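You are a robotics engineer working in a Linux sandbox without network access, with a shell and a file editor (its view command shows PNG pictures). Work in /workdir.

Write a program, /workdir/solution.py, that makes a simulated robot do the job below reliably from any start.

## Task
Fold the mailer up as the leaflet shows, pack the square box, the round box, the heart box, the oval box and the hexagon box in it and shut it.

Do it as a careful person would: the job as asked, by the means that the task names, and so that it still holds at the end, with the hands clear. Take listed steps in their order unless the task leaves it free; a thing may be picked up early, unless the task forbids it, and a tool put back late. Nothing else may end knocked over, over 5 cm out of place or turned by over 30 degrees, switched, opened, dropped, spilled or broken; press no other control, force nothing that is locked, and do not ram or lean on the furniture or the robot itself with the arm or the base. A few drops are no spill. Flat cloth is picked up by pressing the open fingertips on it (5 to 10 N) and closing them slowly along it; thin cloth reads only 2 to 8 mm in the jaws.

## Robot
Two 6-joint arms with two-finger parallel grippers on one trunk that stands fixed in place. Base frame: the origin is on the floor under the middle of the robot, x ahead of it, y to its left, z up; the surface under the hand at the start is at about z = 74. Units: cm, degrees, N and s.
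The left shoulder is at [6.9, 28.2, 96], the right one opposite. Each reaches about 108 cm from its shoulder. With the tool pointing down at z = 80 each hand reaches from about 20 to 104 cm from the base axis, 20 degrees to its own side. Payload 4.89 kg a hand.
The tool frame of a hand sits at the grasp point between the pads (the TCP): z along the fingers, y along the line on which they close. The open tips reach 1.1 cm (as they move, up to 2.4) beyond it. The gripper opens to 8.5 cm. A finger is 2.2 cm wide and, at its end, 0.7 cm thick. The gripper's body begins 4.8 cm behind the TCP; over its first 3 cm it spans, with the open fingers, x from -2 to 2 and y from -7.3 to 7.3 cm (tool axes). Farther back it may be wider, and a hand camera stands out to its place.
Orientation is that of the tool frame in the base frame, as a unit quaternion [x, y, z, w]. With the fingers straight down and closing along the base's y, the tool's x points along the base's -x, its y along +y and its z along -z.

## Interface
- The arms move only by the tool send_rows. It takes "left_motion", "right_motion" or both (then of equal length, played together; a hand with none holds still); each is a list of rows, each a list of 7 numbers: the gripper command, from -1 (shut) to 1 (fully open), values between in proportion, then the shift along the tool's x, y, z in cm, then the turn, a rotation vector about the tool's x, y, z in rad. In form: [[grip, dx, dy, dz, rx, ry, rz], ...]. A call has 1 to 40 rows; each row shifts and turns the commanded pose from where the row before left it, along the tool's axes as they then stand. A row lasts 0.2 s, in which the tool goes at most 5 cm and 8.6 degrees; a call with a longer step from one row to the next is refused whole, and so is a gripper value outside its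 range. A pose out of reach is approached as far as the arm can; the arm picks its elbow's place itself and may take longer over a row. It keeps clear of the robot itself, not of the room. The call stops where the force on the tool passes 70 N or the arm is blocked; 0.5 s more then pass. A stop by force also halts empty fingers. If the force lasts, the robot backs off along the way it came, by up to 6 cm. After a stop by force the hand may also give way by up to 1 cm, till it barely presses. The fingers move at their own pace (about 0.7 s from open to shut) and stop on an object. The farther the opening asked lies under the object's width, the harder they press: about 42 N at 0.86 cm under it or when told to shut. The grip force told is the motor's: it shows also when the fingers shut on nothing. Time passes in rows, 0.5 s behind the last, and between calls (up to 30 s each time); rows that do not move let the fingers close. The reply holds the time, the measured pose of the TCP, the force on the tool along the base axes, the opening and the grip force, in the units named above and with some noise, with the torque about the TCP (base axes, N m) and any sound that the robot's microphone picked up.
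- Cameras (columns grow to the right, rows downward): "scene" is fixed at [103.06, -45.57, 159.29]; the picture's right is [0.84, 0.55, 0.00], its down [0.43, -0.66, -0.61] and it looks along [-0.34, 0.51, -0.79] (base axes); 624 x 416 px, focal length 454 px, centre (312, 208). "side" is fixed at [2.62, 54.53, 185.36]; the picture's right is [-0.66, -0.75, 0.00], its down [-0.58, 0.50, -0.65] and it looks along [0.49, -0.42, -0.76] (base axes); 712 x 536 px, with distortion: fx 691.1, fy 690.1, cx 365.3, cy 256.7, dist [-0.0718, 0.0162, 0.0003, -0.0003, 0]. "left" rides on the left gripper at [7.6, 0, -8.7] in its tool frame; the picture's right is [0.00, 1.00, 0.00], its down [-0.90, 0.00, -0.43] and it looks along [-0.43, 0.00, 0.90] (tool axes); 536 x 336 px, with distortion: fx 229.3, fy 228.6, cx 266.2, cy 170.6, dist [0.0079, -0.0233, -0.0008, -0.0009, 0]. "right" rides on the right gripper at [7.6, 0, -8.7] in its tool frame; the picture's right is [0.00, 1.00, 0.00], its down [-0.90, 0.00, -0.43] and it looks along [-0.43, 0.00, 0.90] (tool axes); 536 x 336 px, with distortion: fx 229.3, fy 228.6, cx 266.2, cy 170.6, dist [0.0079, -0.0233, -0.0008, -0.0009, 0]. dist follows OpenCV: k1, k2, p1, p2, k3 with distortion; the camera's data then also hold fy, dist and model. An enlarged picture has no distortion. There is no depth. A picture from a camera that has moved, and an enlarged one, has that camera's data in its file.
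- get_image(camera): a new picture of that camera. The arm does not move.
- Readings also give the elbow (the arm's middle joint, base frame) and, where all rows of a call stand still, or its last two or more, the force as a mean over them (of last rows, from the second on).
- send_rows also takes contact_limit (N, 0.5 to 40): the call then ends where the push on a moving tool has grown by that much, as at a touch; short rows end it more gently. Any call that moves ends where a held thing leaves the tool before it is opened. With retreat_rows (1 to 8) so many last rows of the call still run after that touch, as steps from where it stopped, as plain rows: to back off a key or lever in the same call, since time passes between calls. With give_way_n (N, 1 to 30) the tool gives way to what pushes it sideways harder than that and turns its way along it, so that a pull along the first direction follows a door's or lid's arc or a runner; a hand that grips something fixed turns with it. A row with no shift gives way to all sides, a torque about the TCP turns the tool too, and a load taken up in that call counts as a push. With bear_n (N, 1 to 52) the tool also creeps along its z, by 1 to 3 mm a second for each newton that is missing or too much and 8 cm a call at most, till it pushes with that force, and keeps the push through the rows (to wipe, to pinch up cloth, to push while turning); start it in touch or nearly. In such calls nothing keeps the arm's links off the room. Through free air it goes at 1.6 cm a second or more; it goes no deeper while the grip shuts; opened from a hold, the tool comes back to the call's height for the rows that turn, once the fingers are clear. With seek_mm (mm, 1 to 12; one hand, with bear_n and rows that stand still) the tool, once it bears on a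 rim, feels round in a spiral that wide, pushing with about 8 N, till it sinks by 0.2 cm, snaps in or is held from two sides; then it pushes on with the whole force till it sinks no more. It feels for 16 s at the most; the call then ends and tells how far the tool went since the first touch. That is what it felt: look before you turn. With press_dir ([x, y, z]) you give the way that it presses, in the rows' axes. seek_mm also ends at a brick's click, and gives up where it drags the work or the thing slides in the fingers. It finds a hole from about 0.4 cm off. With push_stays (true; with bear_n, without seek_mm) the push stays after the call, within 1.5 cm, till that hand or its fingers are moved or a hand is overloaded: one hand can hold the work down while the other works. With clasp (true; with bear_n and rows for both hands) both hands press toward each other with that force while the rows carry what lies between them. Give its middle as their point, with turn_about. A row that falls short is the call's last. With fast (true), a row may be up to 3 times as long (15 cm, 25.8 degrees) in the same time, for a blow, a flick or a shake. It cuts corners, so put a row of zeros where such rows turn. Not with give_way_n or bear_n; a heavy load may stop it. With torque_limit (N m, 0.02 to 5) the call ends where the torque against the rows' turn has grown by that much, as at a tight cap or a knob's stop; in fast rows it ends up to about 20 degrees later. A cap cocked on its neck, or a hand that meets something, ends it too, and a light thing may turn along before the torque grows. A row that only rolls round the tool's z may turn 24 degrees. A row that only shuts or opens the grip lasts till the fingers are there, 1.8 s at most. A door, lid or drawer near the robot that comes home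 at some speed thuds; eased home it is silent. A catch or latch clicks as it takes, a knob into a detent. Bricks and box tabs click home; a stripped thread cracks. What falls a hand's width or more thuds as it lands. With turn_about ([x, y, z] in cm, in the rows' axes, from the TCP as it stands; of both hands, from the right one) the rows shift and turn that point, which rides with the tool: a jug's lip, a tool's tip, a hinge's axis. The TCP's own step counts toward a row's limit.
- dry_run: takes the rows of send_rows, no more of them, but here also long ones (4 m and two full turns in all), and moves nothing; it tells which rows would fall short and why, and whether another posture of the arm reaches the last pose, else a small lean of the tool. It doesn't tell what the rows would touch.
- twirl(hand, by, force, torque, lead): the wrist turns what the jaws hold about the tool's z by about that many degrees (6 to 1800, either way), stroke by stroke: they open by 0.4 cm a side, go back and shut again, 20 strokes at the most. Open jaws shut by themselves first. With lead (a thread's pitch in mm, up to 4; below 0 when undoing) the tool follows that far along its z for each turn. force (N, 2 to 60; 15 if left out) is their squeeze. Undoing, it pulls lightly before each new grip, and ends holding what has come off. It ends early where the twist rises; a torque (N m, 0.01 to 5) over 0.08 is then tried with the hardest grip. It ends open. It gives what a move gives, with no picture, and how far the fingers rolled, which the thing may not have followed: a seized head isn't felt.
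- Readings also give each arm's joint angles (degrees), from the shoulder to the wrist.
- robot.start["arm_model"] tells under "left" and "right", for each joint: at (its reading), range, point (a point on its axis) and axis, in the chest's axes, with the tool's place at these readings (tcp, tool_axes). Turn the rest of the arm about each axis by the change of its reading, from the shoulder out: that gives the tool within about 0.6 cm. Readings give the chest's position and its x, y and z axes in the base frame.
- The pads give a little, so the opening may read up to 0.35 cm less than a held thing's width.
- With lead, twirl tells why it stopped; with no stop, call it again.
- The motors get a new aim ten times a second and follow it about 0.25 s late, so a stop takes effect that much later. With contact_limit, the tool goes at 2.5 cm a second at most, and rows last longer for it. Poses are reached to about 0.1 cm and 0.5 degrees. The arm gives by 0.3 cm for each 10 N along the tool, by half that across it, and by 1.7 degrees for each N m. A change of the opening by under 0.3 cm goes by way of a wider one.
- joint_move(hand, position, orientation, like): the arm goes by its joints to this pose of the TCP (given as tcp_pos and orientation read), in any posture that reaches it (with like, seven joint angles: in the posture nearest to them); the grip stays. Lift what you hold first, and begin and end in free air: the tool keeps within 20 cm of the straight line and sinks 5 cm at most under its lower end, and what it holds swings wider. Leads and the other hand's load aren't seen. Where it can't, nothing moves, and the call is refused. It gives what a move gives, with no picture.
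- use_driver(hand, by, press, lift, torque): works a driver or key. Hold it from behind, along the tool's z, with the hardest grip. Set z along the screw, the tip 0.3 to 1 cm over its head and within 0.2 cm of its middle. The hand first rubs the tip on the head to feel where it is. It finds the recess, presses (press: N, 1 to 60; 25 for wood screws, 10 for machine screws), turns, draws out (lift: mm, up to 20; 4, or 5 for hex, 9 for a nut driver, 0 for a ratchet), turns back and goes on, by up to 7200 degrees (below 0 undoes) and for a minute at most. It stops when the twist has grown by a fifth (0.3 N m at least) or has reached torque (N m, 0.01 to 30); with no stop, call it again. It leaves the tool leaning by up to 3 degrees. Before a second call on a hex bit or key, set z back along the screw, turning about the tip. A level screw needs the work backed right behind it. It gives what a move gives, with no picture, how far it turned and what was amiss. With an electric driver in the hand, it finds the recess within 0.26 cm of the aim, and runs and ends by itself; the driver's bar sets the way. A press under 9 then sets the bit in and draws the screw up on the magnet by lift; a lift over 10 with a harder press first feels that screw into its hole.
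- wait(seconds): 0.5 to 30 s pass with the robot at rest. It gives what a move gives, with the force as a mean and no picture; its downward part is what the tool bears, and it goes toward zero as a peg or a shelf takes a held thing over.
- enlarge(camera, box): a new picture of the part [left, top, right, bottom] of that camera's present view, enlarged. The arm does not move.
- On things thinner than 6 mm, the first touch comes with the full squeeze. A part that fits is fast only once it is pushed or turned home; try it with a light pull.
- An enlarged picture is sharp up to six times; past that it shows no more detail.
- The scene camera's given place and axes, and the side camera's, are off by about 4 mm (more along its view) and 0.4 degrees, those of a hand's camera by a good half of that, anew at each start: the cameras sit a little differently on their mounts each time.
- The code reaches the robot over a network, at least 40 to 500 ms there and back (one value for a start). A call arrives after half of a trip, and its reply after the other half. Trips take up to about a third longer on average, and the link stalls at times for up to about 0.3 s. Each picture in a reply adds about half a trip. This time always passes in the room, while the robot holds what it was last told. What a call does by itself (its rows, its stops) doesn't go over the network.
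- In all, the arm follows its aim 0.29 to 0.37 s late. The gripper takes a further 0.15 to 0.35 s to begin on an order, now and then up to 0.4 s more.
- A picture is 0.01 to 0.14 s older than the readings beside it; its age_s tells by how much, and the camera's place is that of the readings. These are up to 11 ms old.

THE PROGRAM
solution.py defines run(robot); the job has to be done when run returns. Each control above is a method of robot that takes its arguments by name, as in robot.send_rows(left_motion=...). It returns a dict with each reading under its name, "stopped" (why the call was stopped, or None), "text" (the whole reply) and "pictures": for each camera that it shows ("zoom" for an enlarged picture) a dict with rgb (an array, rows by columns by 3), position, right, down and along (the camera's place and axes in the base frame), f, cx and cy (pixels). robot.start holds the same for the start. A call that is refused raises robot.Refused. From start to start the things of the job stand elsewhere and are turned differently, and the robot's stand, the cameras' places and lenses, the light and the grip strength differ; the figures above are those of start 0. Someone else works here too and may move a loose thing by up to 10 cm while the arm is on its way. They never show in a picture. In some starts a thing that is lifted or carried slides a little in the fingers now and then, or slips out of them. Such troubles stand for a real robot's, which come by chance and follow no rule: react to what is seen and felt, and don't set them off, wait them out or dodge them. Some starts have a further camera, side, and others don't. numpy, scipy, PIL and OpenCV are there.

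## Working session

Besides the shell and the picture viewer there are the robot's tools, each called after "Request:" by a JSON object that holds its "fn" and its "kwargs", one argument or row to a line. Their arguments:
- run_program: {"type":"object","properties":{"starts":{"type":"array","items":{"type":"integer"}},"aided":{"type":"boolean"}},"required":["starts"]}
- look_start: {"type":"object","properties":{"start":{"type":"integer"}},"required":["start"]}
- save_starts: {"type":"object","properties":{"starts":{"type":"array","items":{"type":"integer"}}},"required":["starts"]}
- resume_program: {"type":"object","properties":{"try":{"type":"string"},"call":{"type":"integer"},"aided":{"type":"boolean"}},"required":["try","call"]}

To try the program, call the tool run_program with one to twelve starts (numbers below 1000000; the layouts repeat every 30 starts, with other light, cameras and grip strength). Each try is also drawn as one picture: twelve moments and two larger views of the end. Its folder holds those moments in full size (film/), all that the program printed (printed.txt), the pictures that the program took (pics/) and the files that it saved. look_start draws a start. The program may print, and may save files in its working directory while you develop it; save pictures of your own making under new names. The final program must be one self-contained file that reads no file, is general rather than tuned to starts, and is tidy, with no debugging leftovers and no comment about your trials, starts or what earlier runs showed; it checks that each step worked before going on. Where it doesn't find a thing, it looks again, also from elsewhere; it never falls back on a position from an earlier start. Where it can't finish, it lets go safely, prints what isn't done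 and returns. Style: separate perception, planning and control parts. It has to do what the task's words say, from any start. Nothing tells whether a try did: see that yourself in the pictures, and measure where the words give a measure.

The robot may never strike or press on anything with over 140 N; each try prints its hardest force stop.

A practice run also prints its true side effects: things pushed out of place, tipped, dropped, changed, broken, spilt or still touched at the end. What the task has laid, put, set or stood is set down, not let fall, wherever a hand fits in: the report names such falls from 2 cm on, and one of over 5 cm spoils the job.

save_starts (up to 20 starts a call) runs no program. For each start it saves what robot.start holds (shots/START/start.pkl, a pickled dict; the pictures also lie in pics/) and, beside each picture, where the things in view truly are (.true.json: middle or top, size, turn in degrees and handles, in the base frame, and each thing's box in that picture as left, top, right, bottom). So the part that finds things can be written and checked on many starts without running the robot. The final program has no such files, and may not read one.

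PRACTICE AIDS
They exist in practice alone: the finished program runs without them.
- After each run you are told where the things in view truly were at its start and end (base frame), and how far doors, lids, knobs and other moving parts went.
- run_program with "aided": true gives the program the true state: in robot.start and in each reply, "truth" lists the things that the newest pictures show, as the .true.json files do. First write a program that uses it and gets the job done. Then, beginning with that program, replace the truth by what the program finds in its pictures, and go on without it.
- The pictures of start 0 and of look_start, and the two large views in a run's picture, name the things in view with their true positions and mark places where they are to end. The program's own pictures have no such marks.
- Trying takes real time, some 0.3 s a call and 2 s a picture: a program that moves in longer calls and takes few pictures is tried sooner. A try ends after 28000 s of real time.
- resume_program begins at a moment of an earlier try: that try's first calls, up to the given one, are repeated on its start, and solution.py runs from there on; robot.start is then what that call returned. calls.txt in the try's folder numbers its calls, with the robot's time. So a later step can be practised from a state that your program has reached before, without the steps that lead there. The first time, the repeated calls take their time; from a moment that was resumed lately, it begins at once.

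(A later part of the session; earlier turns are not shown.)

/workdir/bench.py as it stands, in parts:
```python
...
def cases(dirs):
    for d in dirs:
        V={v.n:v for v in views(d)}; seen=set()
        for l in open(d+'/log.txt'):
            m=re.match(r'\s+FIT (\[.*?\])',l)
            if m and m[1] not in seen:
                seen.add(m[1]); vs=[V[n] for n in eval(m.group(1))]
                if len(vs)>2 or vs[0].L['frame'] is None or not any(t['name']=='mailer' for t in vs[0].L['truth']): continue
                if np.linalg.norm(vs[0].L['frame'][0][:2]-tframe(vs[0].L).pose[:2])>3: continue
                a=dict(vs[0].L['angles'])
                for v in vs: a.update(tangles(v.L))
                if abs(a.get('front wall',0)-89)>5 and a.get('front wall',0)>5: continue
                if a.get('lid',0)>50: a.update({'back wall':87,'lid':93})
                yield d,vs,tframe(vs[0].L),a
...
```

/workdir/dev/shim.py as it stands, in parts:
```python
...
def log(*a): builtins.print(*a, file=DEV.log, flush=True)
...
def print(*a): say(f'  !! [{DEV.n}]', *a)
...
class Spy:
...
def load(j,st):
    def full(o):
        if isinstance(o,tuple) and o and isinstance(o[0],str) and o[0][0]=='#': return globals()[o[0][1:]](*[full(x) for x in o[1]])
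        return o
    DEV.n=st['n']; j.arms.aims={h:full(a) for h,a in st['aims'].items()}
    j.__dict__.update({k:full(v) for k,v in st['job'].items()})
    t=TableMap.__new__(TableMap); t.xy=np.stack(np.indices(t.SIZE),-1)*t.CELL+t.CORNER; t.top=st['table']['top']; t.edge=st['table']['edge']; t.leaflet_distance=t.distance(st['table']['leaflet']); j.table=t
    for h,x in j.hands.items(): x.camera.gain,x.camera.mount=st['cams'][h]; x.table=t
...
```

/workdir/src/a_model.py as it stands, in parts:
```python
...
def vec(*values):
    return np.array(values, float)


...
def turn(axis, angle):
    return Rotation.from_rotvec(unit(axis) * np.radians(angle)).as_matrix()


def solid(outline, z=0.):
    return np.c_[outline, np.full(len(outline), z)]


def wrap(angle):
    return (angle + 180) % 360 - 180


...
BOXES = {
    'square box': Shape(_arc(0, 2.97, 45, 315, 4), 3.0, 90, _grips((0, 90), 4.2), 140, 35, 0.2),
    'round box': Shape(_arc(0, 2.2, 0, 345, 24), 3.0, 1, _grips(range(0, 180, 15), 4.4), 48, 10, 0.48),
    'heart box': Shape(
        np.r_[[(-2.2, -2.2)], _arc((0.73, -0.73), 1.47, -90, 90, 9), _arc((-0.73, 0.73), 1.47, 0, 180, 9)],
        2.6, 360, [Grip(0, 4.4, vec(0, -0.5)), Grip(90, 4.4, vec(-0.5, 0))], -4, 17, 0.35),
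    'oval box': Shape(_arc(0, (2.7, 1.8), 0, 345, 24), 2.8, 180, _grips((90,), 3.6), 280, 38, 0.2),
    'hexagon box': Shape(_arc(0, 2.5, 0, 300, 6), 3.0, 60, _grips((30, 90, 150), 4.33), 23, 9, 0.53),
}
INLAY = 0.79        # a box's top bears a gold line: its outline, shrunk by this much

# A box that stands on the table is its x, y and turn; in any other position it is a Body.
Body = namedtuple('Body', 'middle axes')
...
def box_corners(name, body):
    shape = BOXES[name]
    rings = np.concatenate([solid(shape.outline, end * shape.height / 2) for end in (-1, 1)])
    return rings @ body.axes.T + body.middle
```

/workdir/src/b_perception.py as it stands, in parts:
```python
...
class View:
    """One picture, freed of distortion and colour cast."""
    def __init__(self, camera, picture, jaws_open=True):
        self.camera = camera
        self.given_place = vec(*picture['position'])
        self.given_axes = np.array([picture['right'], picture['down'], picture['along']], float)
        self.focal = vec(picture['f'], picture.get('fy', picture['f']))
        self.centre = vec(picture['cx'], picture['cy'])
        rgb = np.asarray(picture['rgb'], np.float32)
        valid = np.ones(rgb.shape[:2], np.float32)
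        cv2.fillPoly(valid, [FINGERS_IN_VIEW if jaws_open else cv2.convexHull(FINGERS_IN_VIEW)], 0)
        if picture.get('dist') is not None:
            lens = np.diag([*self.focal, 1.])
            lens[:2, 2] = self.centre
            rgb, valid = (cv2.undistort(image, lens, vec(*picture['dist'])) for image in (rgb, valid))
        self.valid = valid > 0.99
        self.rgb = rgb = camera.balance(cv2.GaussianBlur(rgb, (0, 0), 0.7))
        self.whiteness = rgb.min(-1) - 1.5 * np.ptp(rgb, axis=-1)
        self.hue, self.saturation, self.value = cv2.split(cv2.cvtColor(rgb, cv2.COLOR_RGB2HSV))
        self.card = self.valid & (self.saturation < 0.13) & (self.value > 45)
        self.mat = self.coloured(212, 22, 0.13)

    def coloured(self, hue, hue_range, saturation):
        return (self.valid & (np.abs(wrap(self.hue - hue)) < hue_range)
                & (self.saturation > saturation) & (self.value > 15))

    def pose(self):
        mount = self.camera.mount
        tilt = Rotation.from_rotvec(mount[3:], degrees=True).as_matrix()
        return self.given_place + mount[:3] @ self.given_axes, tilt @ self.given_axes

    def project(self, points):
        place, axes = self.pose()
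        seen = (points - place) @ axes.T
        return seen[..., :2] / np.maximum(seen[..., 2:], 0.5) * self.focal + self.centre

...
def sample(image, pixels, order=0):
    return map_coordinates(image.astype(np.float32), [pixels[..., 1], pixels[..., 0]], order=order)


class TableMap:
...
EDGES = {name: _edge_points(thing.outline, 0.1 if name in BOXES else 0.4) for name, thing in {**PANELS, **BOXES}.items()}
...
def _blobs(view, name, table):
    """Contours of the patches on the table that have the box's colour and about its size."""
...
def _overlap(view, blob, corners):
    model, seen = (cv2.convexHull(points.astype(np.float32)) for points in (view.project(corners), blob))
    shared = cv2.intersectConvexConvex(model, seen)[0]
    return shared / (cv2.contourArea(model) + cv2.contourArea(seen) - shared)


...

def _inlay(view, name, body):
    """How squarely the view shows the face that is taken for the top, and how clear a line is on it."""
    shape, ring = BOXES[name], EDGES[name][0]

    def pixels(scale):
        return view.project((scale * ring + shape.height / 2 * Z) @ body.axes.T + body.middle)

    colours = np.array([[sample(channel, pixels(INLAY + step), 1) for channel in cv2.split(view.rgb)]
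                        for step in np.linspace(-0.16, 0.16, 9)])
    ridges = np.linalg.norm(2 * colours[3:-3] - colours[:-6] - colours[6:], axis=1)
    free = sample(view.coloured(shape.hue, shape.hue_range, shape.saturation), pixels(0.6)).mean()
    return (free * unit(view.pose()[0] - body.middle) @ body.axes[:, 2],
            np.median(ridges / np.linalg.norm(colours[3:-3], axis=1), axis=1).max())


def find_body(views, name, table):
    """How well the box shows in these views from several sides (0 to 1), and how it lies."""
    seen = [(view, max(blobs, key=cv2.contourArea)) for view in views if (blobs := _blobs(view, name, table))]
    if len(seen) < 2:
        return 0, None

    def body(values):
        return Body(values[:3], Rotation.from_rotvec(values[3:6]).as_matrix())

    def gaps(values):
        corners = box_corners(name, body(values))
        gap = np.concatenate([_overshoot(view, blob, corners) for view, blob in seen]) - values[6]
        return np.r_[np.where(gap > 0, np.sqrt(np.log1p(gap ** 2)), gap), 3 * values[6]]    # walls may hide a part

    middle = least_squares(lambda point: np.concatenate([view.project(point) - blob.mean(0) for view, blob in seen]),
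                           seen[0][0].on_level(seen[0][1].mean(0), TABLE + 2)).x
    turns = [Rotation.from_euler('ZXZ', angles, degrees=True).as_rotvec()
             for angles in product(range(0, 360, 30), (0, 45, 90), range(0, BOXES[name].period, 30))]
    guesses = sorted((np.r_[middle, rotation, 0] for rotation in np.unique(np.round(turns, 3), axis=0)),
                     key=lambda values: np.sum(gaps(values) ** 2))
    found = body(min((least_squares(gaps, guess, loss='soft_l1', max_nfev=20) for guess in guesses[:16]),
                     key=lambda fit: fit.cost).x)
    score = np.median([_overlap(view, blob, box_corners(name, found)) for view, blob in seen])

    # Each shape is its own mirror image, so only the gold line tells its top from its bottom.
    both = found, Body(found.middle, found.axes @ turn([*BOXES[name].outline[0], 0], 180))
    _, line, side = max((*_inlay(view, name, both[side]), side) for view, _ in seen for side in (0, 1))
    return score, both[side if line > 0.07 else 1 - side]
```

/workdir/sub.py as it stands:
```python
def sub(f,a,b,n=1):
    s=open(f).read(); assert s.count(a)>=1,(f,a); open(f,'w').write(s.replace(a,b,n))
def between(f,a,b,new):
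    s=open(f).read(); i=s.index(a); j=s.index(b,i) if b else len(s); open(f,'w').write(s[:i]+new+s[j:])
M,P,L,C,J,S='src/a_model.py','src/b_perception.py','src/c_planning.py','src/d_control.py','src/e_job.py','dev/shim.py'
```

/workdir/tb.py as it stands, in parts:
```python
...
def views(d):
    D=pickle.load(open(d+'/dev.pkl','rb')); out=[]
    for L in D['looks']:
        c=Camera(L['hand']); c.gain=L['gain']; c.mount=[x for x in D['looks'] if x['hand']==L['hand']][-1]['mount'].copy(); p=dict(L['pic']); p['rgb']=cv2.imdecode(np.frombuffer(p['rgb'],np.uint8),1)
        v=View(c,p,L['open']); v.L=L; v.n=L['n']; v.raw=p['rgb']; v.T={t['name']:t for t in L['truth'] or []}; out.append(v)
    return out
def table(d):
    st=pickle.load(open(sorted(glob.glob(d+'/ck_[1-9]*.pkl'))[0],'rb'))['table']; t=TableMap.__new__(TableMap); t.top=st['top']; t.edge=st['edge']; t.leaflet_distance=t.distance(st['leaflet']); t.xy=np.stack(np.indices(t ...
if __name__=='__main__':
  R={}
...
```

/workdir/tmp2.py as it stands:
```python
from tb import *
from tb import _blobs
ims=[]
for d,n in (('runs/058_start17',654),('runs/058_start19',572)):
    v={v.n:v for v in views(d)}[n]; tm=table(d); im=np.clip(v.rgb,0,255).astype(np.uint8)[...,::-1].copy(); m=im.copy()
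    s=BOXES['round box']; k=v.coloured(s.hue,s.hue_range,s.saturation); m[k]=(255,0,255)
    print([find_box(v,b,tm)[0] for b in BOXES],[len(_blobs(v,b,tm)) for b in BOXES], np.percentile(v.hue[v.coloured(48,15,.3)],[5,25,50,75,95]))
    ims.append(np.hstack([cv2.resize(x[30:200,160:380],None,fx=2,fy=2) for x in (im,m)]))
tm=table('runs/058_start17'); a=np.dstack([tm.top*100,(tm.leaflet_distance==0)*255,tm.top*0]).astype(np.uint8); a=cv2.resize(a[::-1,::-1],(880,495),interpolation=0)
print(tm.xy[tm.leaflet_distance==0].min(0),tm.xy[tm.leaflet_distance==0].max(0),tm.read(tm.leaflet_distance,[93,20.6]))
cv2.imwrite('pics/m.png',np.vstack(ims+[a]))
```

View /workdir/pics/m.png

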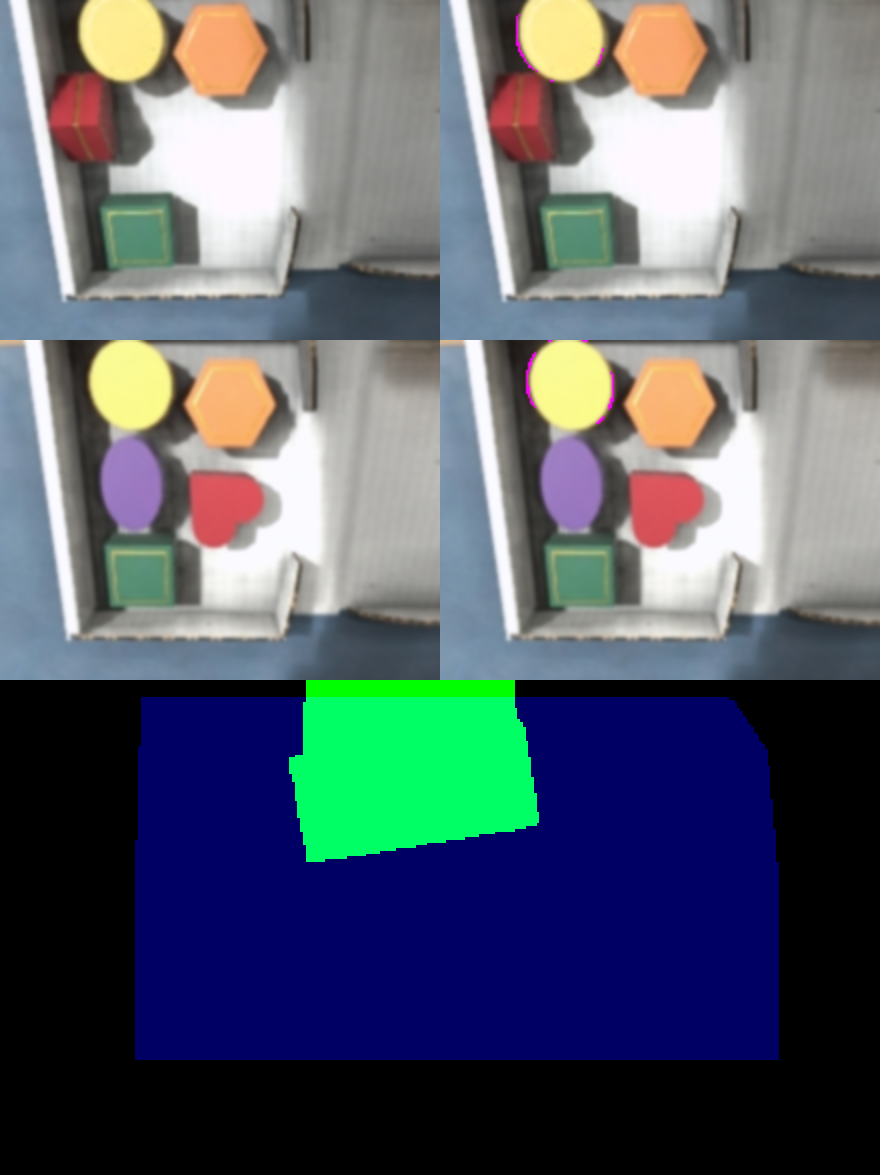

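```bash
cd /workdir && cat > tmp3.py <<'E'
from tb import *
from multiprocessing import Pool
def one(d):
    out=[]
    try: V=views(d)
    except Exception as e: return out
    for v in V:
        for b,s in BOXES.items():
            t=v.T.get(b)
            if not t or t['tilt'] not in (0,180) or 'box' not in t: continue
            p=vec(*t['centre'])+solid(np.array(list(product((-.7,0,.7),repeat=2))),s.height/2); px=v.project(p)
            if not sample(v.valid,px).all(): continue
            h=sample(v.hue,px); 
            if sample(v.saturation,px).min()<.15 or np.abs(wrap(h-s.hue)).max()>40: continue
            out.append((b,np.median(wrap(h-s.hue))+s.hue,np.median(sample(v.saturation,px)),np.median(sample(v.value,px)),d[5:],v.n))
        e=[t for t in [1]]
        tm=None
    try:
        tm=table(d)
        for v in V[::3]:
            px=v.project(np.c_[np.full(30,tm.edge+.8),np.linspace(-50,50,30),np.full(30,74)]); ok=(sample(v.valid,px)>0)&(np.abs(sample(v.hue,px)-30)<25)&(sample(v.saturation,px)>.2)
            out+=[('wood',*x,d[5:],v.n) for x in zip(*(sample(i,px[ok]) for i in (v.hue,v.saturation,v.value)))][::3]
    except Exception as e: pass
    return out
if __name__=='__main__':
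    ds=sorted(d[:-8] for d in glob.glob('runs/0[45]*/dev.pkl'))
    R=sum(Pool(4).map(one,ds),[]); pickle.dump(R,open('dev/col.pkl','wb')); print(len(ds),len(R))
    im=np.full((800,1300,3),255,np.uint8); col={'wood':(0,0,0),'square box':(0,160,0),'round box':(0,190,220),'heart box':(0,0,255),'oval box':(200,0,200),'hexagon box':(255,100,0)}
    for b,h,s,v,*_ in R:
        if b in('wood','round box','hexagon box','heart box'):
            cv2.circle(im,(int((h+20)*7),int(400-s*400)),1,col[b],-1); cv2.circle(im,(int((h+20)*7),int(800-v*1.4)),1,col[b],-1)
        cv2.circle(im,(int(660+v*2.2),int(400-s*400)+400*(b in('square box','oval box','heart box'))),1,col[b],-1)
    for h in range(-20,71,10): cv2.putText(im,str(h),((h+20)*7,400),0,.4,(0,0,0))
    for s in range(1,10): cv2.putText(im,str(s/10),(630,400-s*40),0,.4,(0,0,0)); cv2.putText(im,str(s/10),(630,800-s*40),0,.4,(0,0,0))
    for v in range(0,280,50): cv2.putText(im,str(v),(int(660+v*2.2),400),0,.4,(0,0,0))
    cv2.imwrite('pics/m.png',im)
    for b in col: a=np.array([r[1:4] for r in R if r[0]==b]); print(b,len(a),np.percentile(a,[0,1,50,99,100],axis=0).T.round(2).tolist())
E
nproc; time python3 tmp3.py
```

```text
2
47 2969
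wood 2969 [[19.33, 28.24, 32.12, 39.13, 51.82], [0.2, 0.22, 0.39, 0.54, 0.87], [10.48, 30.73, 176.45, 244.36, 258.24]]Traceback (most recent call last):
  File "/workdir/tmp3.py", line 37, in <module>
    for b in col: a=np.array([r[1:4] for r in R if r[0]==b]); print(b,len(a),np.percentile(a,[0,1,50,99,100],axis=0).T.round(2).tolist())
                                                                             ~~~~~~~~~~~~~^^^^^^^^^^^^^^^^^^^^^^^^^^
    return _quantile_unchecked(
        a, q, axis, out, overwrite_input, method, keepdims, weights)
    return _ureduce(a,
                    func=_quantile_ureduce_func,
    ...<5 lines>...
                    overwrite_input=overwrite_input,
                    method=method)
    r = func(a, **kwargs)
    result = _quantile(arr,
                       quantiles=q,
    ...<2 lines>...
                       out=out,
                       weights=wgt)
    slices_having_nans = np.isnan(arr[-1, ...])
                                  ~~~^^^^^^^^^
IndexError: index -1 is out of bounds for axis 0 with size 0

real	1m38.953s
user	2m58.019s
sys	0m9.532s
```

View /workdir/pics/m.png

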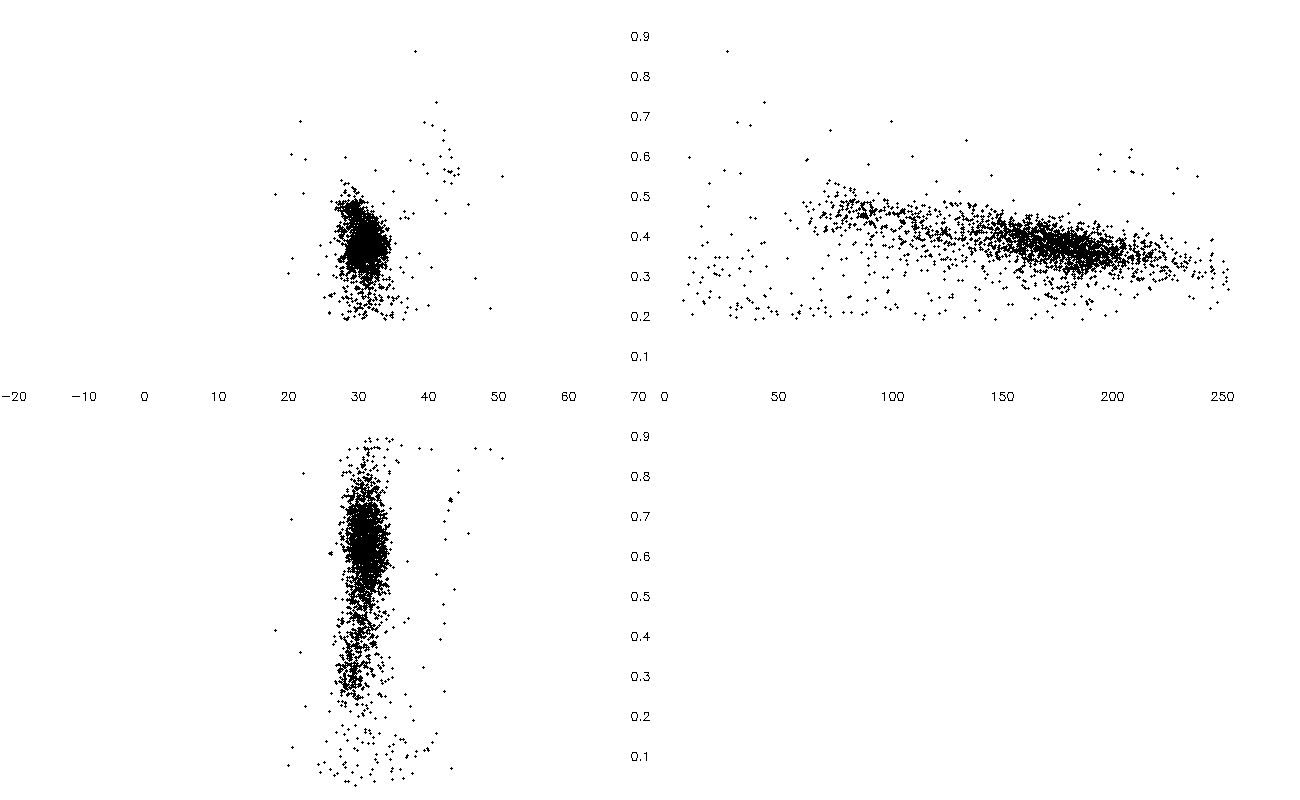

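```bash
cd /workdir && sed -i "s/ or 'box' not in t//; s#runs/0\[45\]\*#runs/05[2-8]*#; s/Pool(4)/Pool(2)/" tmp3.py && time python3 tmp3.py
```

```text
32 5926
wood 2471 [[19.33, 28.24, 32.1, 40.77, 51.82], [0.2, 0.22, 0.38, 0.55, 0.87], [10.48, 27.03, 176.65, 246.1, 258.24]]
square box 672 [[144.89, 147.39, 152.26, 155.15, 160.04], [0.2, 0.3, 0.4, 0.44, 0.45], [35.6, 43.03, 90.8, 156.01, 179.93]]
round box 804 [[30.26, 30.79, 44.35, 53.96, 60.07], [0.26, 0.36, 0.63, 0.68, 0.69], [100.85, 111.99, 204.11, 257.92, 258.4]]
heart box 670 [[-5.18, -4.74, -2.82, 1.99, 4.6], [0.43, 0.44, 0.62, 0.67, 0.69], [60.34, 68.76, 156.83, 238.15, 250.81]]
oval box 706 [[262.67, 264.07, 267.57, 271.18, 272.14], [0.25, 0.28, 0.4, 0.43, 0.45], [54.18, 59.17, 127.86, 188.12, 200.3]]
hexagon box 603 [[18.34, 19.1, 22.67, 27.23, 32.94], [0.32, 0.45, 0.65, 0.71, 0.72], [89.35, 96.91, 213.73, 257.82, 260.78]]
real	1m16.890s
user	2m13.850s
sys	0m5.341s
```

View /workdir/pics/m.png

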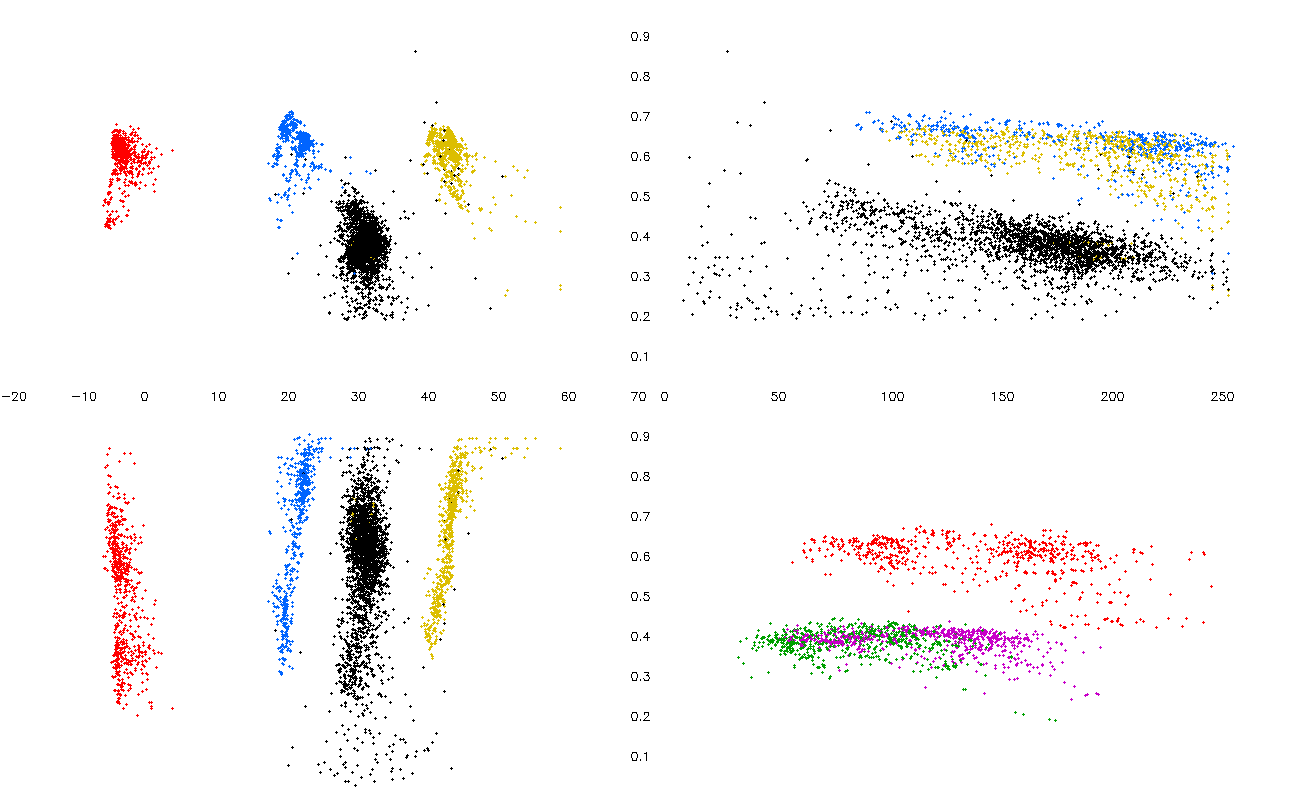

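```bash
cd /workdir && python3 tb.py runs/056_start15 runs/054_start7 runs/054_start9 | cut -c1-150 > /tmp/before.txt; python3 - <<'E'
from sub import *
sub(M,"4.4), 48, 10, 0.48),","4.4), 51, 15, 0.24),")
sub(M,"4.33), 23, 9, 0.53),","4.33), 23.5, 11.5, 0.3),")
sub(M,"-4, 17, 0.35),","-5, 16, 0.3),")
sub(M,"4.2), 140, 35, 0.2),","4.2), 145, 30, 0.17),")
sub(P,"""        self.mat = self.coloured(212, 22, 0.13)

    def coloured(self, hue, hue_range, saturation):
        return (self.valid & (np.abs(wrap(self.hue - hue)) < hue_range)
""","""        self.wood = (np.abs(self.hue - 32) < 6.5) & (self.saturation < 0.53)
        self.mat = self.coloured(212, 22, 0.13)

    def coloured(self, hue, hue_range, saturation):
        return (self.valid & ~self.wood & (np.abs(wrap(self.hue - hue)) < hue_range)
""")
E
python3 tb.py runs/056_start15 runs/054_start7 runs/054_start9 | cut -c1-150 > /tmp/after.txt; cat /tmp/before.txt; echo; cat /tmp/after.txt; python3 tmp2.py
```

```text
('heart box', np.False_) 53 med [ 0.92  0.66  0.66 44.39  0.16] p5 [ 0.81  0.51  0.23 -8.77  0.13] p95 [ 0.96  0.76  0.98 46.43  0.19]
('heart box', np.True_) 12 med [ 0.9   0.6   0.68 45.1   0.14] p5 [ 0.6   0.04 -0.22 40.13  0.11] p95 [ 0.97  0.95  0.83 59.71  0.19]
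('hexagon box', np.False_) 58 med [ 0.85 -0.04  0.08  0.45  0.03] p5 [ 0.55 -0.37 -0.56 -6.67  0.03] p95 [0.91 0.1  0.71 5.35 0.04]
('hexagon box', np.True_) 6 med [0.91 0.   0.07 0.71 0.03] p5 [ 0.48 -0.04 -0.32 -0.21  0.03] p95 [0.93 0.08 1.37 1.27 0.04]
('oval box', np.False_) 59 med [ 0.93 -0.01 -0.07  1.54  0.08] p5 [  0.62  -0.29  -0.66 -13.37   0.07] p95 [ 0.97  0.14  0.35 33.9   0.12]
('oval box', np.True_) 11 med [ 0.98  0.12 -0.   -0.51  0.08] p5 [  0.47  -0.05  -0.08 -89.78   0.07] p95 [0.98 2.81 0.19 1.07 0.09]
('round box', np.False_) 57 med [ 0.89 -0.09 -0.1  -0.08  0.02] p5 [ 0.52 -0.48 -1.21 -0.44  0.02] p95 [0.96 0.15 0.42 0.45 0.03]
('round box', np.True_) 16 med [ 0.94 -0.04  0.   -0.02  0.02] p5 [ 0.55 -0.37 -0.07 -0.35  0.02] p95 [0.98 0.86 0.16 0.43 0.02]
('square box', np.False_) 44 med [ 0.88  0.08 -0.01  1.07  0.05] p5 [ 0.73 -0.11 -0.35 -4.86  0.04] p95 [0.95 0.22 0.38 6.57 0.07]
('square box', np.True_) 11 med [ 0.96  0.1   0.08 -0.07  0.04] p5 [ 0.68 -0.04 -0.1  -1.7   0.04] p95 [ 0.98  0.74  0.16 21.72  0.06]

('heart box', np.False_) 53 med [ 0.94  0.67  0.68 44.62  0.16] p5 [ 0.83  0.45  0.23 -8.92  0.14] p95 [ 0.97  0.79  0.97 46.77  0.23]
('heart box', np.True_) 12 med [ 0.92  0.61  0.67 45.14  0.16] p5 [ 0.61 -0.   -0.21 39.37  0.13] p95 [ 0.97  0.91  0.81 63.14  0.21]
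('hexagon box', np.False_) 63 med [ 0.93 -0.07  0.05  0.36  0.03] p5 [ 0.55 -0.3  -0.5  -8.79  0.03] p95 [0.98 0.13 0.8  5.62 0.05]
('hexagon box', np.True_) 7 med [0.97 0.02 0.12 0.48 0.03] p5 [ 0.46 -0.07 -0.28 -1.86  0.03] p95 [0.98 0.07 1.73 1.69 0.04]
('oval box', np.False_) 59 med [ 0.93 -0.01 -0.07  1.54  0.08] p5 [  0.62  -0.29  -0.66 -13.37   0.07] p95 [ 0.97  0.14  0.35 33.9   0.12]
('oval box', np.True_) 11 med [ 0.98  0.12 -0.   -0.51  0.08] p5 [  0.47  -0.05  -0.08 -89.78   0.08] p95 [0.98 2.81 0.19 1.07 0.13]
('round box', np.False_) 58 med [ 0.88 -0.09 -0.07 -0.03  0.02] p5 [ 0.58 -0.44 -1.23 -0.47  0.02] p95 [0.97 0.13 0.49 0.43 0.03]
('round box', np.True_) 17 med [ 0.92 -0.02  0.02  0.03  0.02] p5 [ 0.48 -0.37 -0.09 -0.46  0.02] p95 [0.97 1.64 0.15 0.32 0.04]
('square box', np.False_) 44 med [ 0.88  0.07 -0.02  1.25  0.05] p5 [ 0.72 -0.16 -0.33 -4.59  0.04] p95 [0.96 0.29 0.36 8.26 0.07]
('square box', np.True_) 11 med [ 0.96  0.09  0.05 -0.07  0.04] p5 [ 0.68 -0.04 -0.1  -0.55  0.04] p95 [ 0.98  0.75  0.19 21.81  0.06]
[0.9480460292509139, 0.8975330564354667, 0.8193725651825474, 0.5717808555723678, 0.9035113297316839] [1, 1, 1, 1, 1] [40.34 49.26 50.11 50.72 51.65]
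[0.9381728656992652, 0.8982382974176456, 0.9260326621368646, 0.9527523276091877, 0.49217316716493753] [1, 1, 1, 1, 1] [38.65 53.58 59.86 60.04 60.19]
[ 97. -18.] [129.5  27. ] 4.02490309931942
```

```bash
cd /workdir && python3 - <<'E'
from sub import *
sub(P,"(self.saturation < 0.53)","(self.saturation < 0.62 - self.value / 1250)")
E
cat > tmp1.py <<'E'
from tb import *
from tb import _inlay,_blobs,_overlap
import re
S=[]
for d in sorted(glob.glob('runs/058_*')):
    V={v.n:v for v in views(d)}; tm=table(d); last=None
    for l in open(d+'/log.txt'):
        m=re.match(r'\s+BODY (\[.*?\]) (\w+ box) \S+ \[(.*?)\].* (\S+)$',l)
        if m:
            p=np.array(m[3].split(),float)
            if last is not None and np.linalg.norm(p-last)<.35: continue
            last=p; vs=[V[n] for n in eval(m[1])]; sc,b=find_body(vs,m[2],tm)
            for v in vs: v.L=None
            S.append((d[-2:],m[2],vs,b,m[4],[_overlap(v,max(bl,key=cv2.contourArea),box_corners(m[2],b)) for v in vs if (bl:=_blobs(v,m[2],tm))]))
def pk(s):
    return (*s[:2],[dict(rgb=v.rgb,raw=v.raw,valid=v.valid,pose=v.pose(),focal=v.focal,centre=v.centre,n=v.n) for v in s[2]],tuple(s[3]),*s[4:])
pickle.dump([pk(s) for s in S],open('dev/bodies.pkl','wb'))
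rows=[]
for i,(d,name,vs,b,tilt,ov) in enumerate(S):
    print(i,d,name,tilt,b.axes[:,2],np.array(ov))
    row=[]
    for v in vs:
        c=v.project(b.middle).astype(int); im=np.pad(np.clip(v.rgb,0,255).astype(np.uint8),((50,50),(50,50),(0,0)))[c[1]+10:c[1]+90,c[0]+10:c[0]+90,::-1]
        row.append(cv2.resize(im,(110,110),interpolation=cv2.INTER_CUBIC))
    while len(row)<4: row.append(row[0]*0)
    r=np.hstack(row); cv2.putText(r,str(i),(2,14),0,.5,(255,255,0),2); rows.append(r)
while len(rows)%3: rows.append(rows[0]*0)
cv2.imwrite('pics/m.png',np.vstack([np.hstack(rows[i:i+3]) for i in range(0,len(rows),3)]))
E
python3 tmp1.py
```

```text
0 14 square box 90 [-0.03  1.   -0.03] [0.67 0.45 0.66 0.52]
1 14 round box 90 [-0.01  1.    0.01] [0.94 0.94 0.81 0.82]
2 14 round box 0 [0.02 0.   1.  ] [0.98 0.98 0.97 0.97]
3 14 heart box 90 [-0.06  0.99  0.13] [0.73 0.82 0.65 0.57]
4 14 oval box 16 [-0.06 -0.3   0.95] [0.89 0.96 0.95 0.86]
5 14 oval box 0 [-0.    0.01  1.  ] [0.85 0.94 0.98 0.98]
6 14 hexagon box 90 [ 0.09  1.   -0.02] [0.95 0.95 0.97 0.96]
7 14 hexagon box 180 [ 0. -0.  1.] [0.95 0.93 0.97 0.97]
8 17 square box 180 [-0.03  0.   -1.  ] [0.92 0.92 0.95 0.94]
9 17 square box 90 [-0.03  1.    0.  ] [0.9  0.9  0.94 0.92]
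10 17 square box 0 [0.02 0.   1.  ] [0.84 0.91 0.94 0.93]
11 17 round box 90 [-0.    1.    0.05] [0.96 0.92 0.95 0.92]
12 17 round box 0 [-0.01  0.    1.  ] [0.93 0.96 0.96 0.97]
13 17 heart box 90 [-0.04  1.    0.01] [0.94 0.86 0.57 0.54]
14 17 hexagon box 19 [0.01 0.32 0.95] [0.9  0.96 0.94 0.95]
15 17 hexagon box 0 [ 0.03 -0.    1.  ] [0.84 0.95 0.98 0.97]
16 17 round box 0 [-0.01 -0.04  1.  ] [0.92 0.92 0.86 0.93]
17 18 square box 90 [ 0.93 -0.36  0.  ] [0.89 0.92 0.93 0.94]
18 18 square box 90 [ 0.91 -0.42  0.01] [0.88 0.92 0.94 0.92]
19 18 square box 180 [-0.   -0.01 -1.  ] [0.91 0.93 0.95 0.93]
20 18 square box 90 [ 0.9  -0.44  0.  ] [0.88 0.92 0.95 0.93]
21 18 round box 0 [-0.04  0.01  1.  ] [0.96 0.96 0.97 0.94]
22 18 heart box 0 [-0.69 -0.72 -0.01] [0.93 0.94 0.94 0.9 ]
23 18 heart box 0 [0.8  0.6  0.01] [0.95 0.94 0.96 0.95]
24 18 oval box 0 [ 0.1  -0.99  0.03] [0.87 0.92 0.93 0.88]
25 18 hexagon box 0 [-0.   -0.01  1.  ] [0.89 0.78 0.96 0.93]
26 18 hexagon box 0 [-0.02  0.01  1.  ] [0.96 0.87 0.98 0.97]
27 18 hexagon box 0 [-0.  0.  1.] [0.93 0.96 0.98 0.96]
28 19 square box 90 [ 0.12 -0.99 -0.01] [0.81 0.87 0.95 0.95]
29 19 square box 0 [0.01 0.   1.  ] [0.86 0.93 0.88 0.86]
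30 19 round box 90 [ 1.    0.08 -0.  ] [0.96 0.97 0.97 0.96]
31 19 round box 180 [0.01 0.01 1.  ] [0.97 0.97 0.97 0.97]
32 19 heart box 90 [-0.31  0.95  0.01] [0.94 0.95 0.96 0.96]
33 19 heart box 180 [0.01 0.01 1.  ] [0.91 0.95 0.97]
34 19 oval box 90 [0.27 0.96 0.02] [0.95 0.91 0.93 0.94]
35 19 oval box 180 [0.02 0.01 1.  ] [0.94 0.96 0.97 0.95]
36 19 hexagon box 23 [-0.13  0.34  0.93] [0.88 0.98 0.82 0.96]
37 19 hexagon box 0 [-0.01  0.01  1.  ] [0.95 0.97 0.97]
38 19 round box 180 [-0.09  0.02  1.  ] [0.92 0.94 0.94 0.92]
```

View /workdir/pics/m.png

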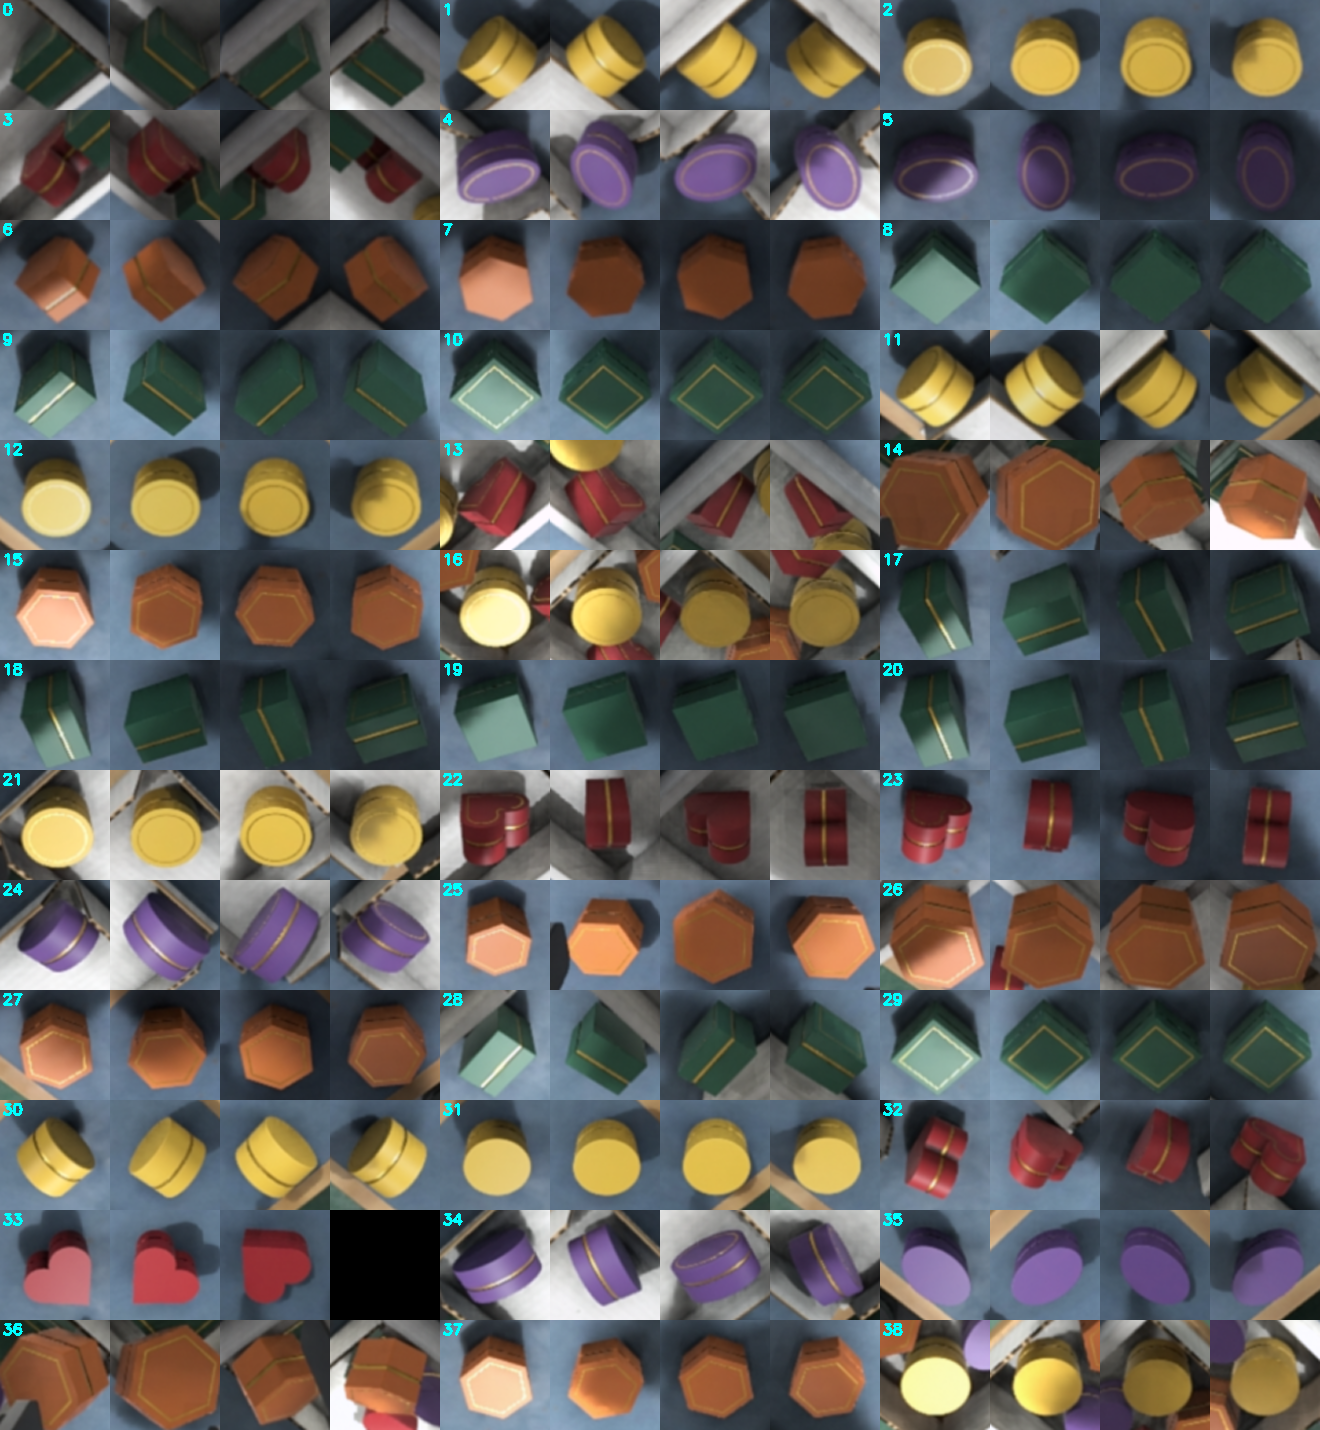

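```bash
cd /workdir && python3 - <<'E'
from sub import *
between(P,"def _inlay(","def find_body(",'''def _lines(view, body, curves):
    """How much each of some parallel curves on a box stands out in colour from the others."""
    pixels = view.project(np.array(curves) @ body.axes.T + body.middle)
    colours = np.stack([sample(channel, pixels, 1) for channel in cv2.split(view.rgb)], -1)
    ground = np.median(colours, axis=0)
    return np.median(np.linalg.norm(colours - ground, axis=-1) / np.linalg.norm(ground, axis=-1), axis=1)


def _right_way_round(views, name, body):
    """A box's top bears a gold line, and the seam of its lid is nearer to the top than to the bottom."""
    (ring, _, outward), height, up = EDGES[name], BOXES[name].height, body.axes[2]
    if abs(up[2]) > 0.6:
        curves = [scale * ring + np.sign(up[2]) * height / 2 * Z for scale in np.linspace(0.6, 0.86, 9)]
        line = np.median([_lines(view, body, curves).max() for view in views])
        DBG.append(line)
        return (line > 0.035) == (up[2] > 0)
    curves = [ring[outward @ up > 0.5] + part * height * Z for part in np.linspace(-0.27, 0.27, 14)]
    DBG.append((100*sum(_lines(view, body, curves) for view in views)).astype(int))
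    return sum(_lines(view, body, curves) for view in views).argmax() >= 7


''')
between(P,"    score = np.median([_overlap",None,'''    if not _right_way_round([view for view, _ in seen], name, found):
        found = Body(found.middle, found.axes @ turn([*BOXES[name].outline[0], 0], 180))
    return np.percentile([_overlap(view, blob, box_corners(name, found)) for view, blob in seen], 75), found
''')
sub(M,"INLAY = 0.79        # a box's top bears a gold line: its outline, shrunk by this much\n","")
E
cat > tmp2.py <<'E'
import tb
from tb import *
from tb import _right_way_round
tb.DBG=[]
for i,(d,name,vs,b,tilt,ov) in enumerate(pickle.load(open('dev/bodies.pkl','rb'))):
    V=[]
    for x in vs:
        v=View.__new__(View); v.__dict__.update(x); v.pose=lambda p=x['pose']:p; V.append(v)
    b=Body(*b); r=_right_way_round(V,name,b); print(i,name,tilt,b.axes[:,2]*(1 if r else -1),np.round(tb.DBG[-1],3))
E
python3 tmp2.py
```

```text
0 square box 90 [-0.03  1.   -0.03] [  9   8   7   7   6   5  14  63 164 245 179  59  12   8]
1 round box 90 [-0.01  1.    0.01] [ 5  4  4  3  3  3  2  9 46 83 59 20  8  7]
2 round box 0 [0.02 0.   1.  ] 0.051
3 heart box 90 [-0.06  0.99  0.13] [46 42 32 22 22 29 42 36 37 35 45 76 70 57]
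4 oval box 16 [-0.06 -0.3   0.95] 0.067
5 oval box 0 [-0.    0.01  1.  ] 0.13
6 hexagon box 90 [-0.09 -1.    0.02] [21 15 18 37 42 25  8  5  9 15 23 29 35 41]
7 hexagon box 180 [-0.  0. -1.] 0.022
8 square box 180 [-0.03  0.   -1.  ] 0.011
9 square box 90 [-0.03  1.    0.  ] [  6   5   4   3   3   3  15  74 175 179  89  16   6   6]
10 square box 0 [0.02 0.   1.  ] 0.243
11 round box 90 [-0.    1.    0.05] [ 7  5  5  5  4  3  2  3 24 63 84 48 15  5]
12 round box 0 [-0.01  0.    1.  ] 0.06
13 heart box 90 [-0.04  1.    0.01] [23 19 15 12 11 18 39 76 71 44 19 13 14 19]
14 hexagon box 19 [0.01 0.32 0.95] 0.066
15 hexagon box 0 [ 0.03 -0.    1.  ] 0.067
16 round box 0 [ 0.01  0.04 -1.  ] 0.027
17 square box 90 [ 0.93 -0.36  0.  ] [ 16  14  13  11   9   8  10  34 136 242 181  58  22  24]
18 square box 90 [ 0.91 -0.42  0.01] [ 15  11   8   6   5   6  11  40 133 203 145  39  11  10]
19 square box 180 [-0.   -0.01 -1.  ] 0.016
20 square box 90 [ 0.9  -0.44  0.  ] [ 11  10   8   6   5   6  10  38 123 234 153  44  16  12]
21 round box 0 [-0.04  0.01  1.  ] 0.051
22 heart box 0 [0.69 0.72 0.01] [ 13  14  16  27  55 120 118  49  23  11   9  13  18  23]
23 heart box 0 [0.8  0.6  0.01] [ 15  13  12  12  11  16  45 103  99  48  18  10  10  10]
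24 oval box 0 [ 0.1  -0.99  0.03] [ 6  6  5  5  4  4 13 39 71 87 72 31 11  7]
25 hexagon box 0 [-0.   -0.01  1.  ] 0.035
26 hexagon box 0 [-0.02  0.01  1.  ] 0.084
27 hexagon box 0 [-0.  0.  1.] 0.058
28 square box 90 [ 0.12 -0.99 -0.01] [ 11   9   8   8   8   7  11  51 167 228 106  27  15  22]
29 square box 0 [0.01 0.   1.  ] 0.242
30 round box 90 [ 1.    0.08 -0.  ] [ 6  5  5  4  3  2  2 22 87 84 34  6  3  3]
31 round box 180 [-0.01 -0.01 -1.  ] 0.007
32 heart box 90 [ 0.31 -0.95 -0.01] [18 17 16 22 52 60 54 35 13  8  7  8  8  9]
33 heart box 180 [-0.01 -0.01 -1.  ] 0.014
34 oval box 90 [-0.27 -0.96 -0.02] [13 11 18 50 88 81 65 32 11  6  6  7  8  9]
35 oval box 180 [-0.02 -0.01 -1.  ] 0.007
36 hexagon box 23 [-0.13  0.34  0.93] 0.076
37 hexagon box 0 [-0.01  0.01  1.  ] 0.062
38 round box 180 [ 0.09 -0.02 -1.  ] 0.02
```

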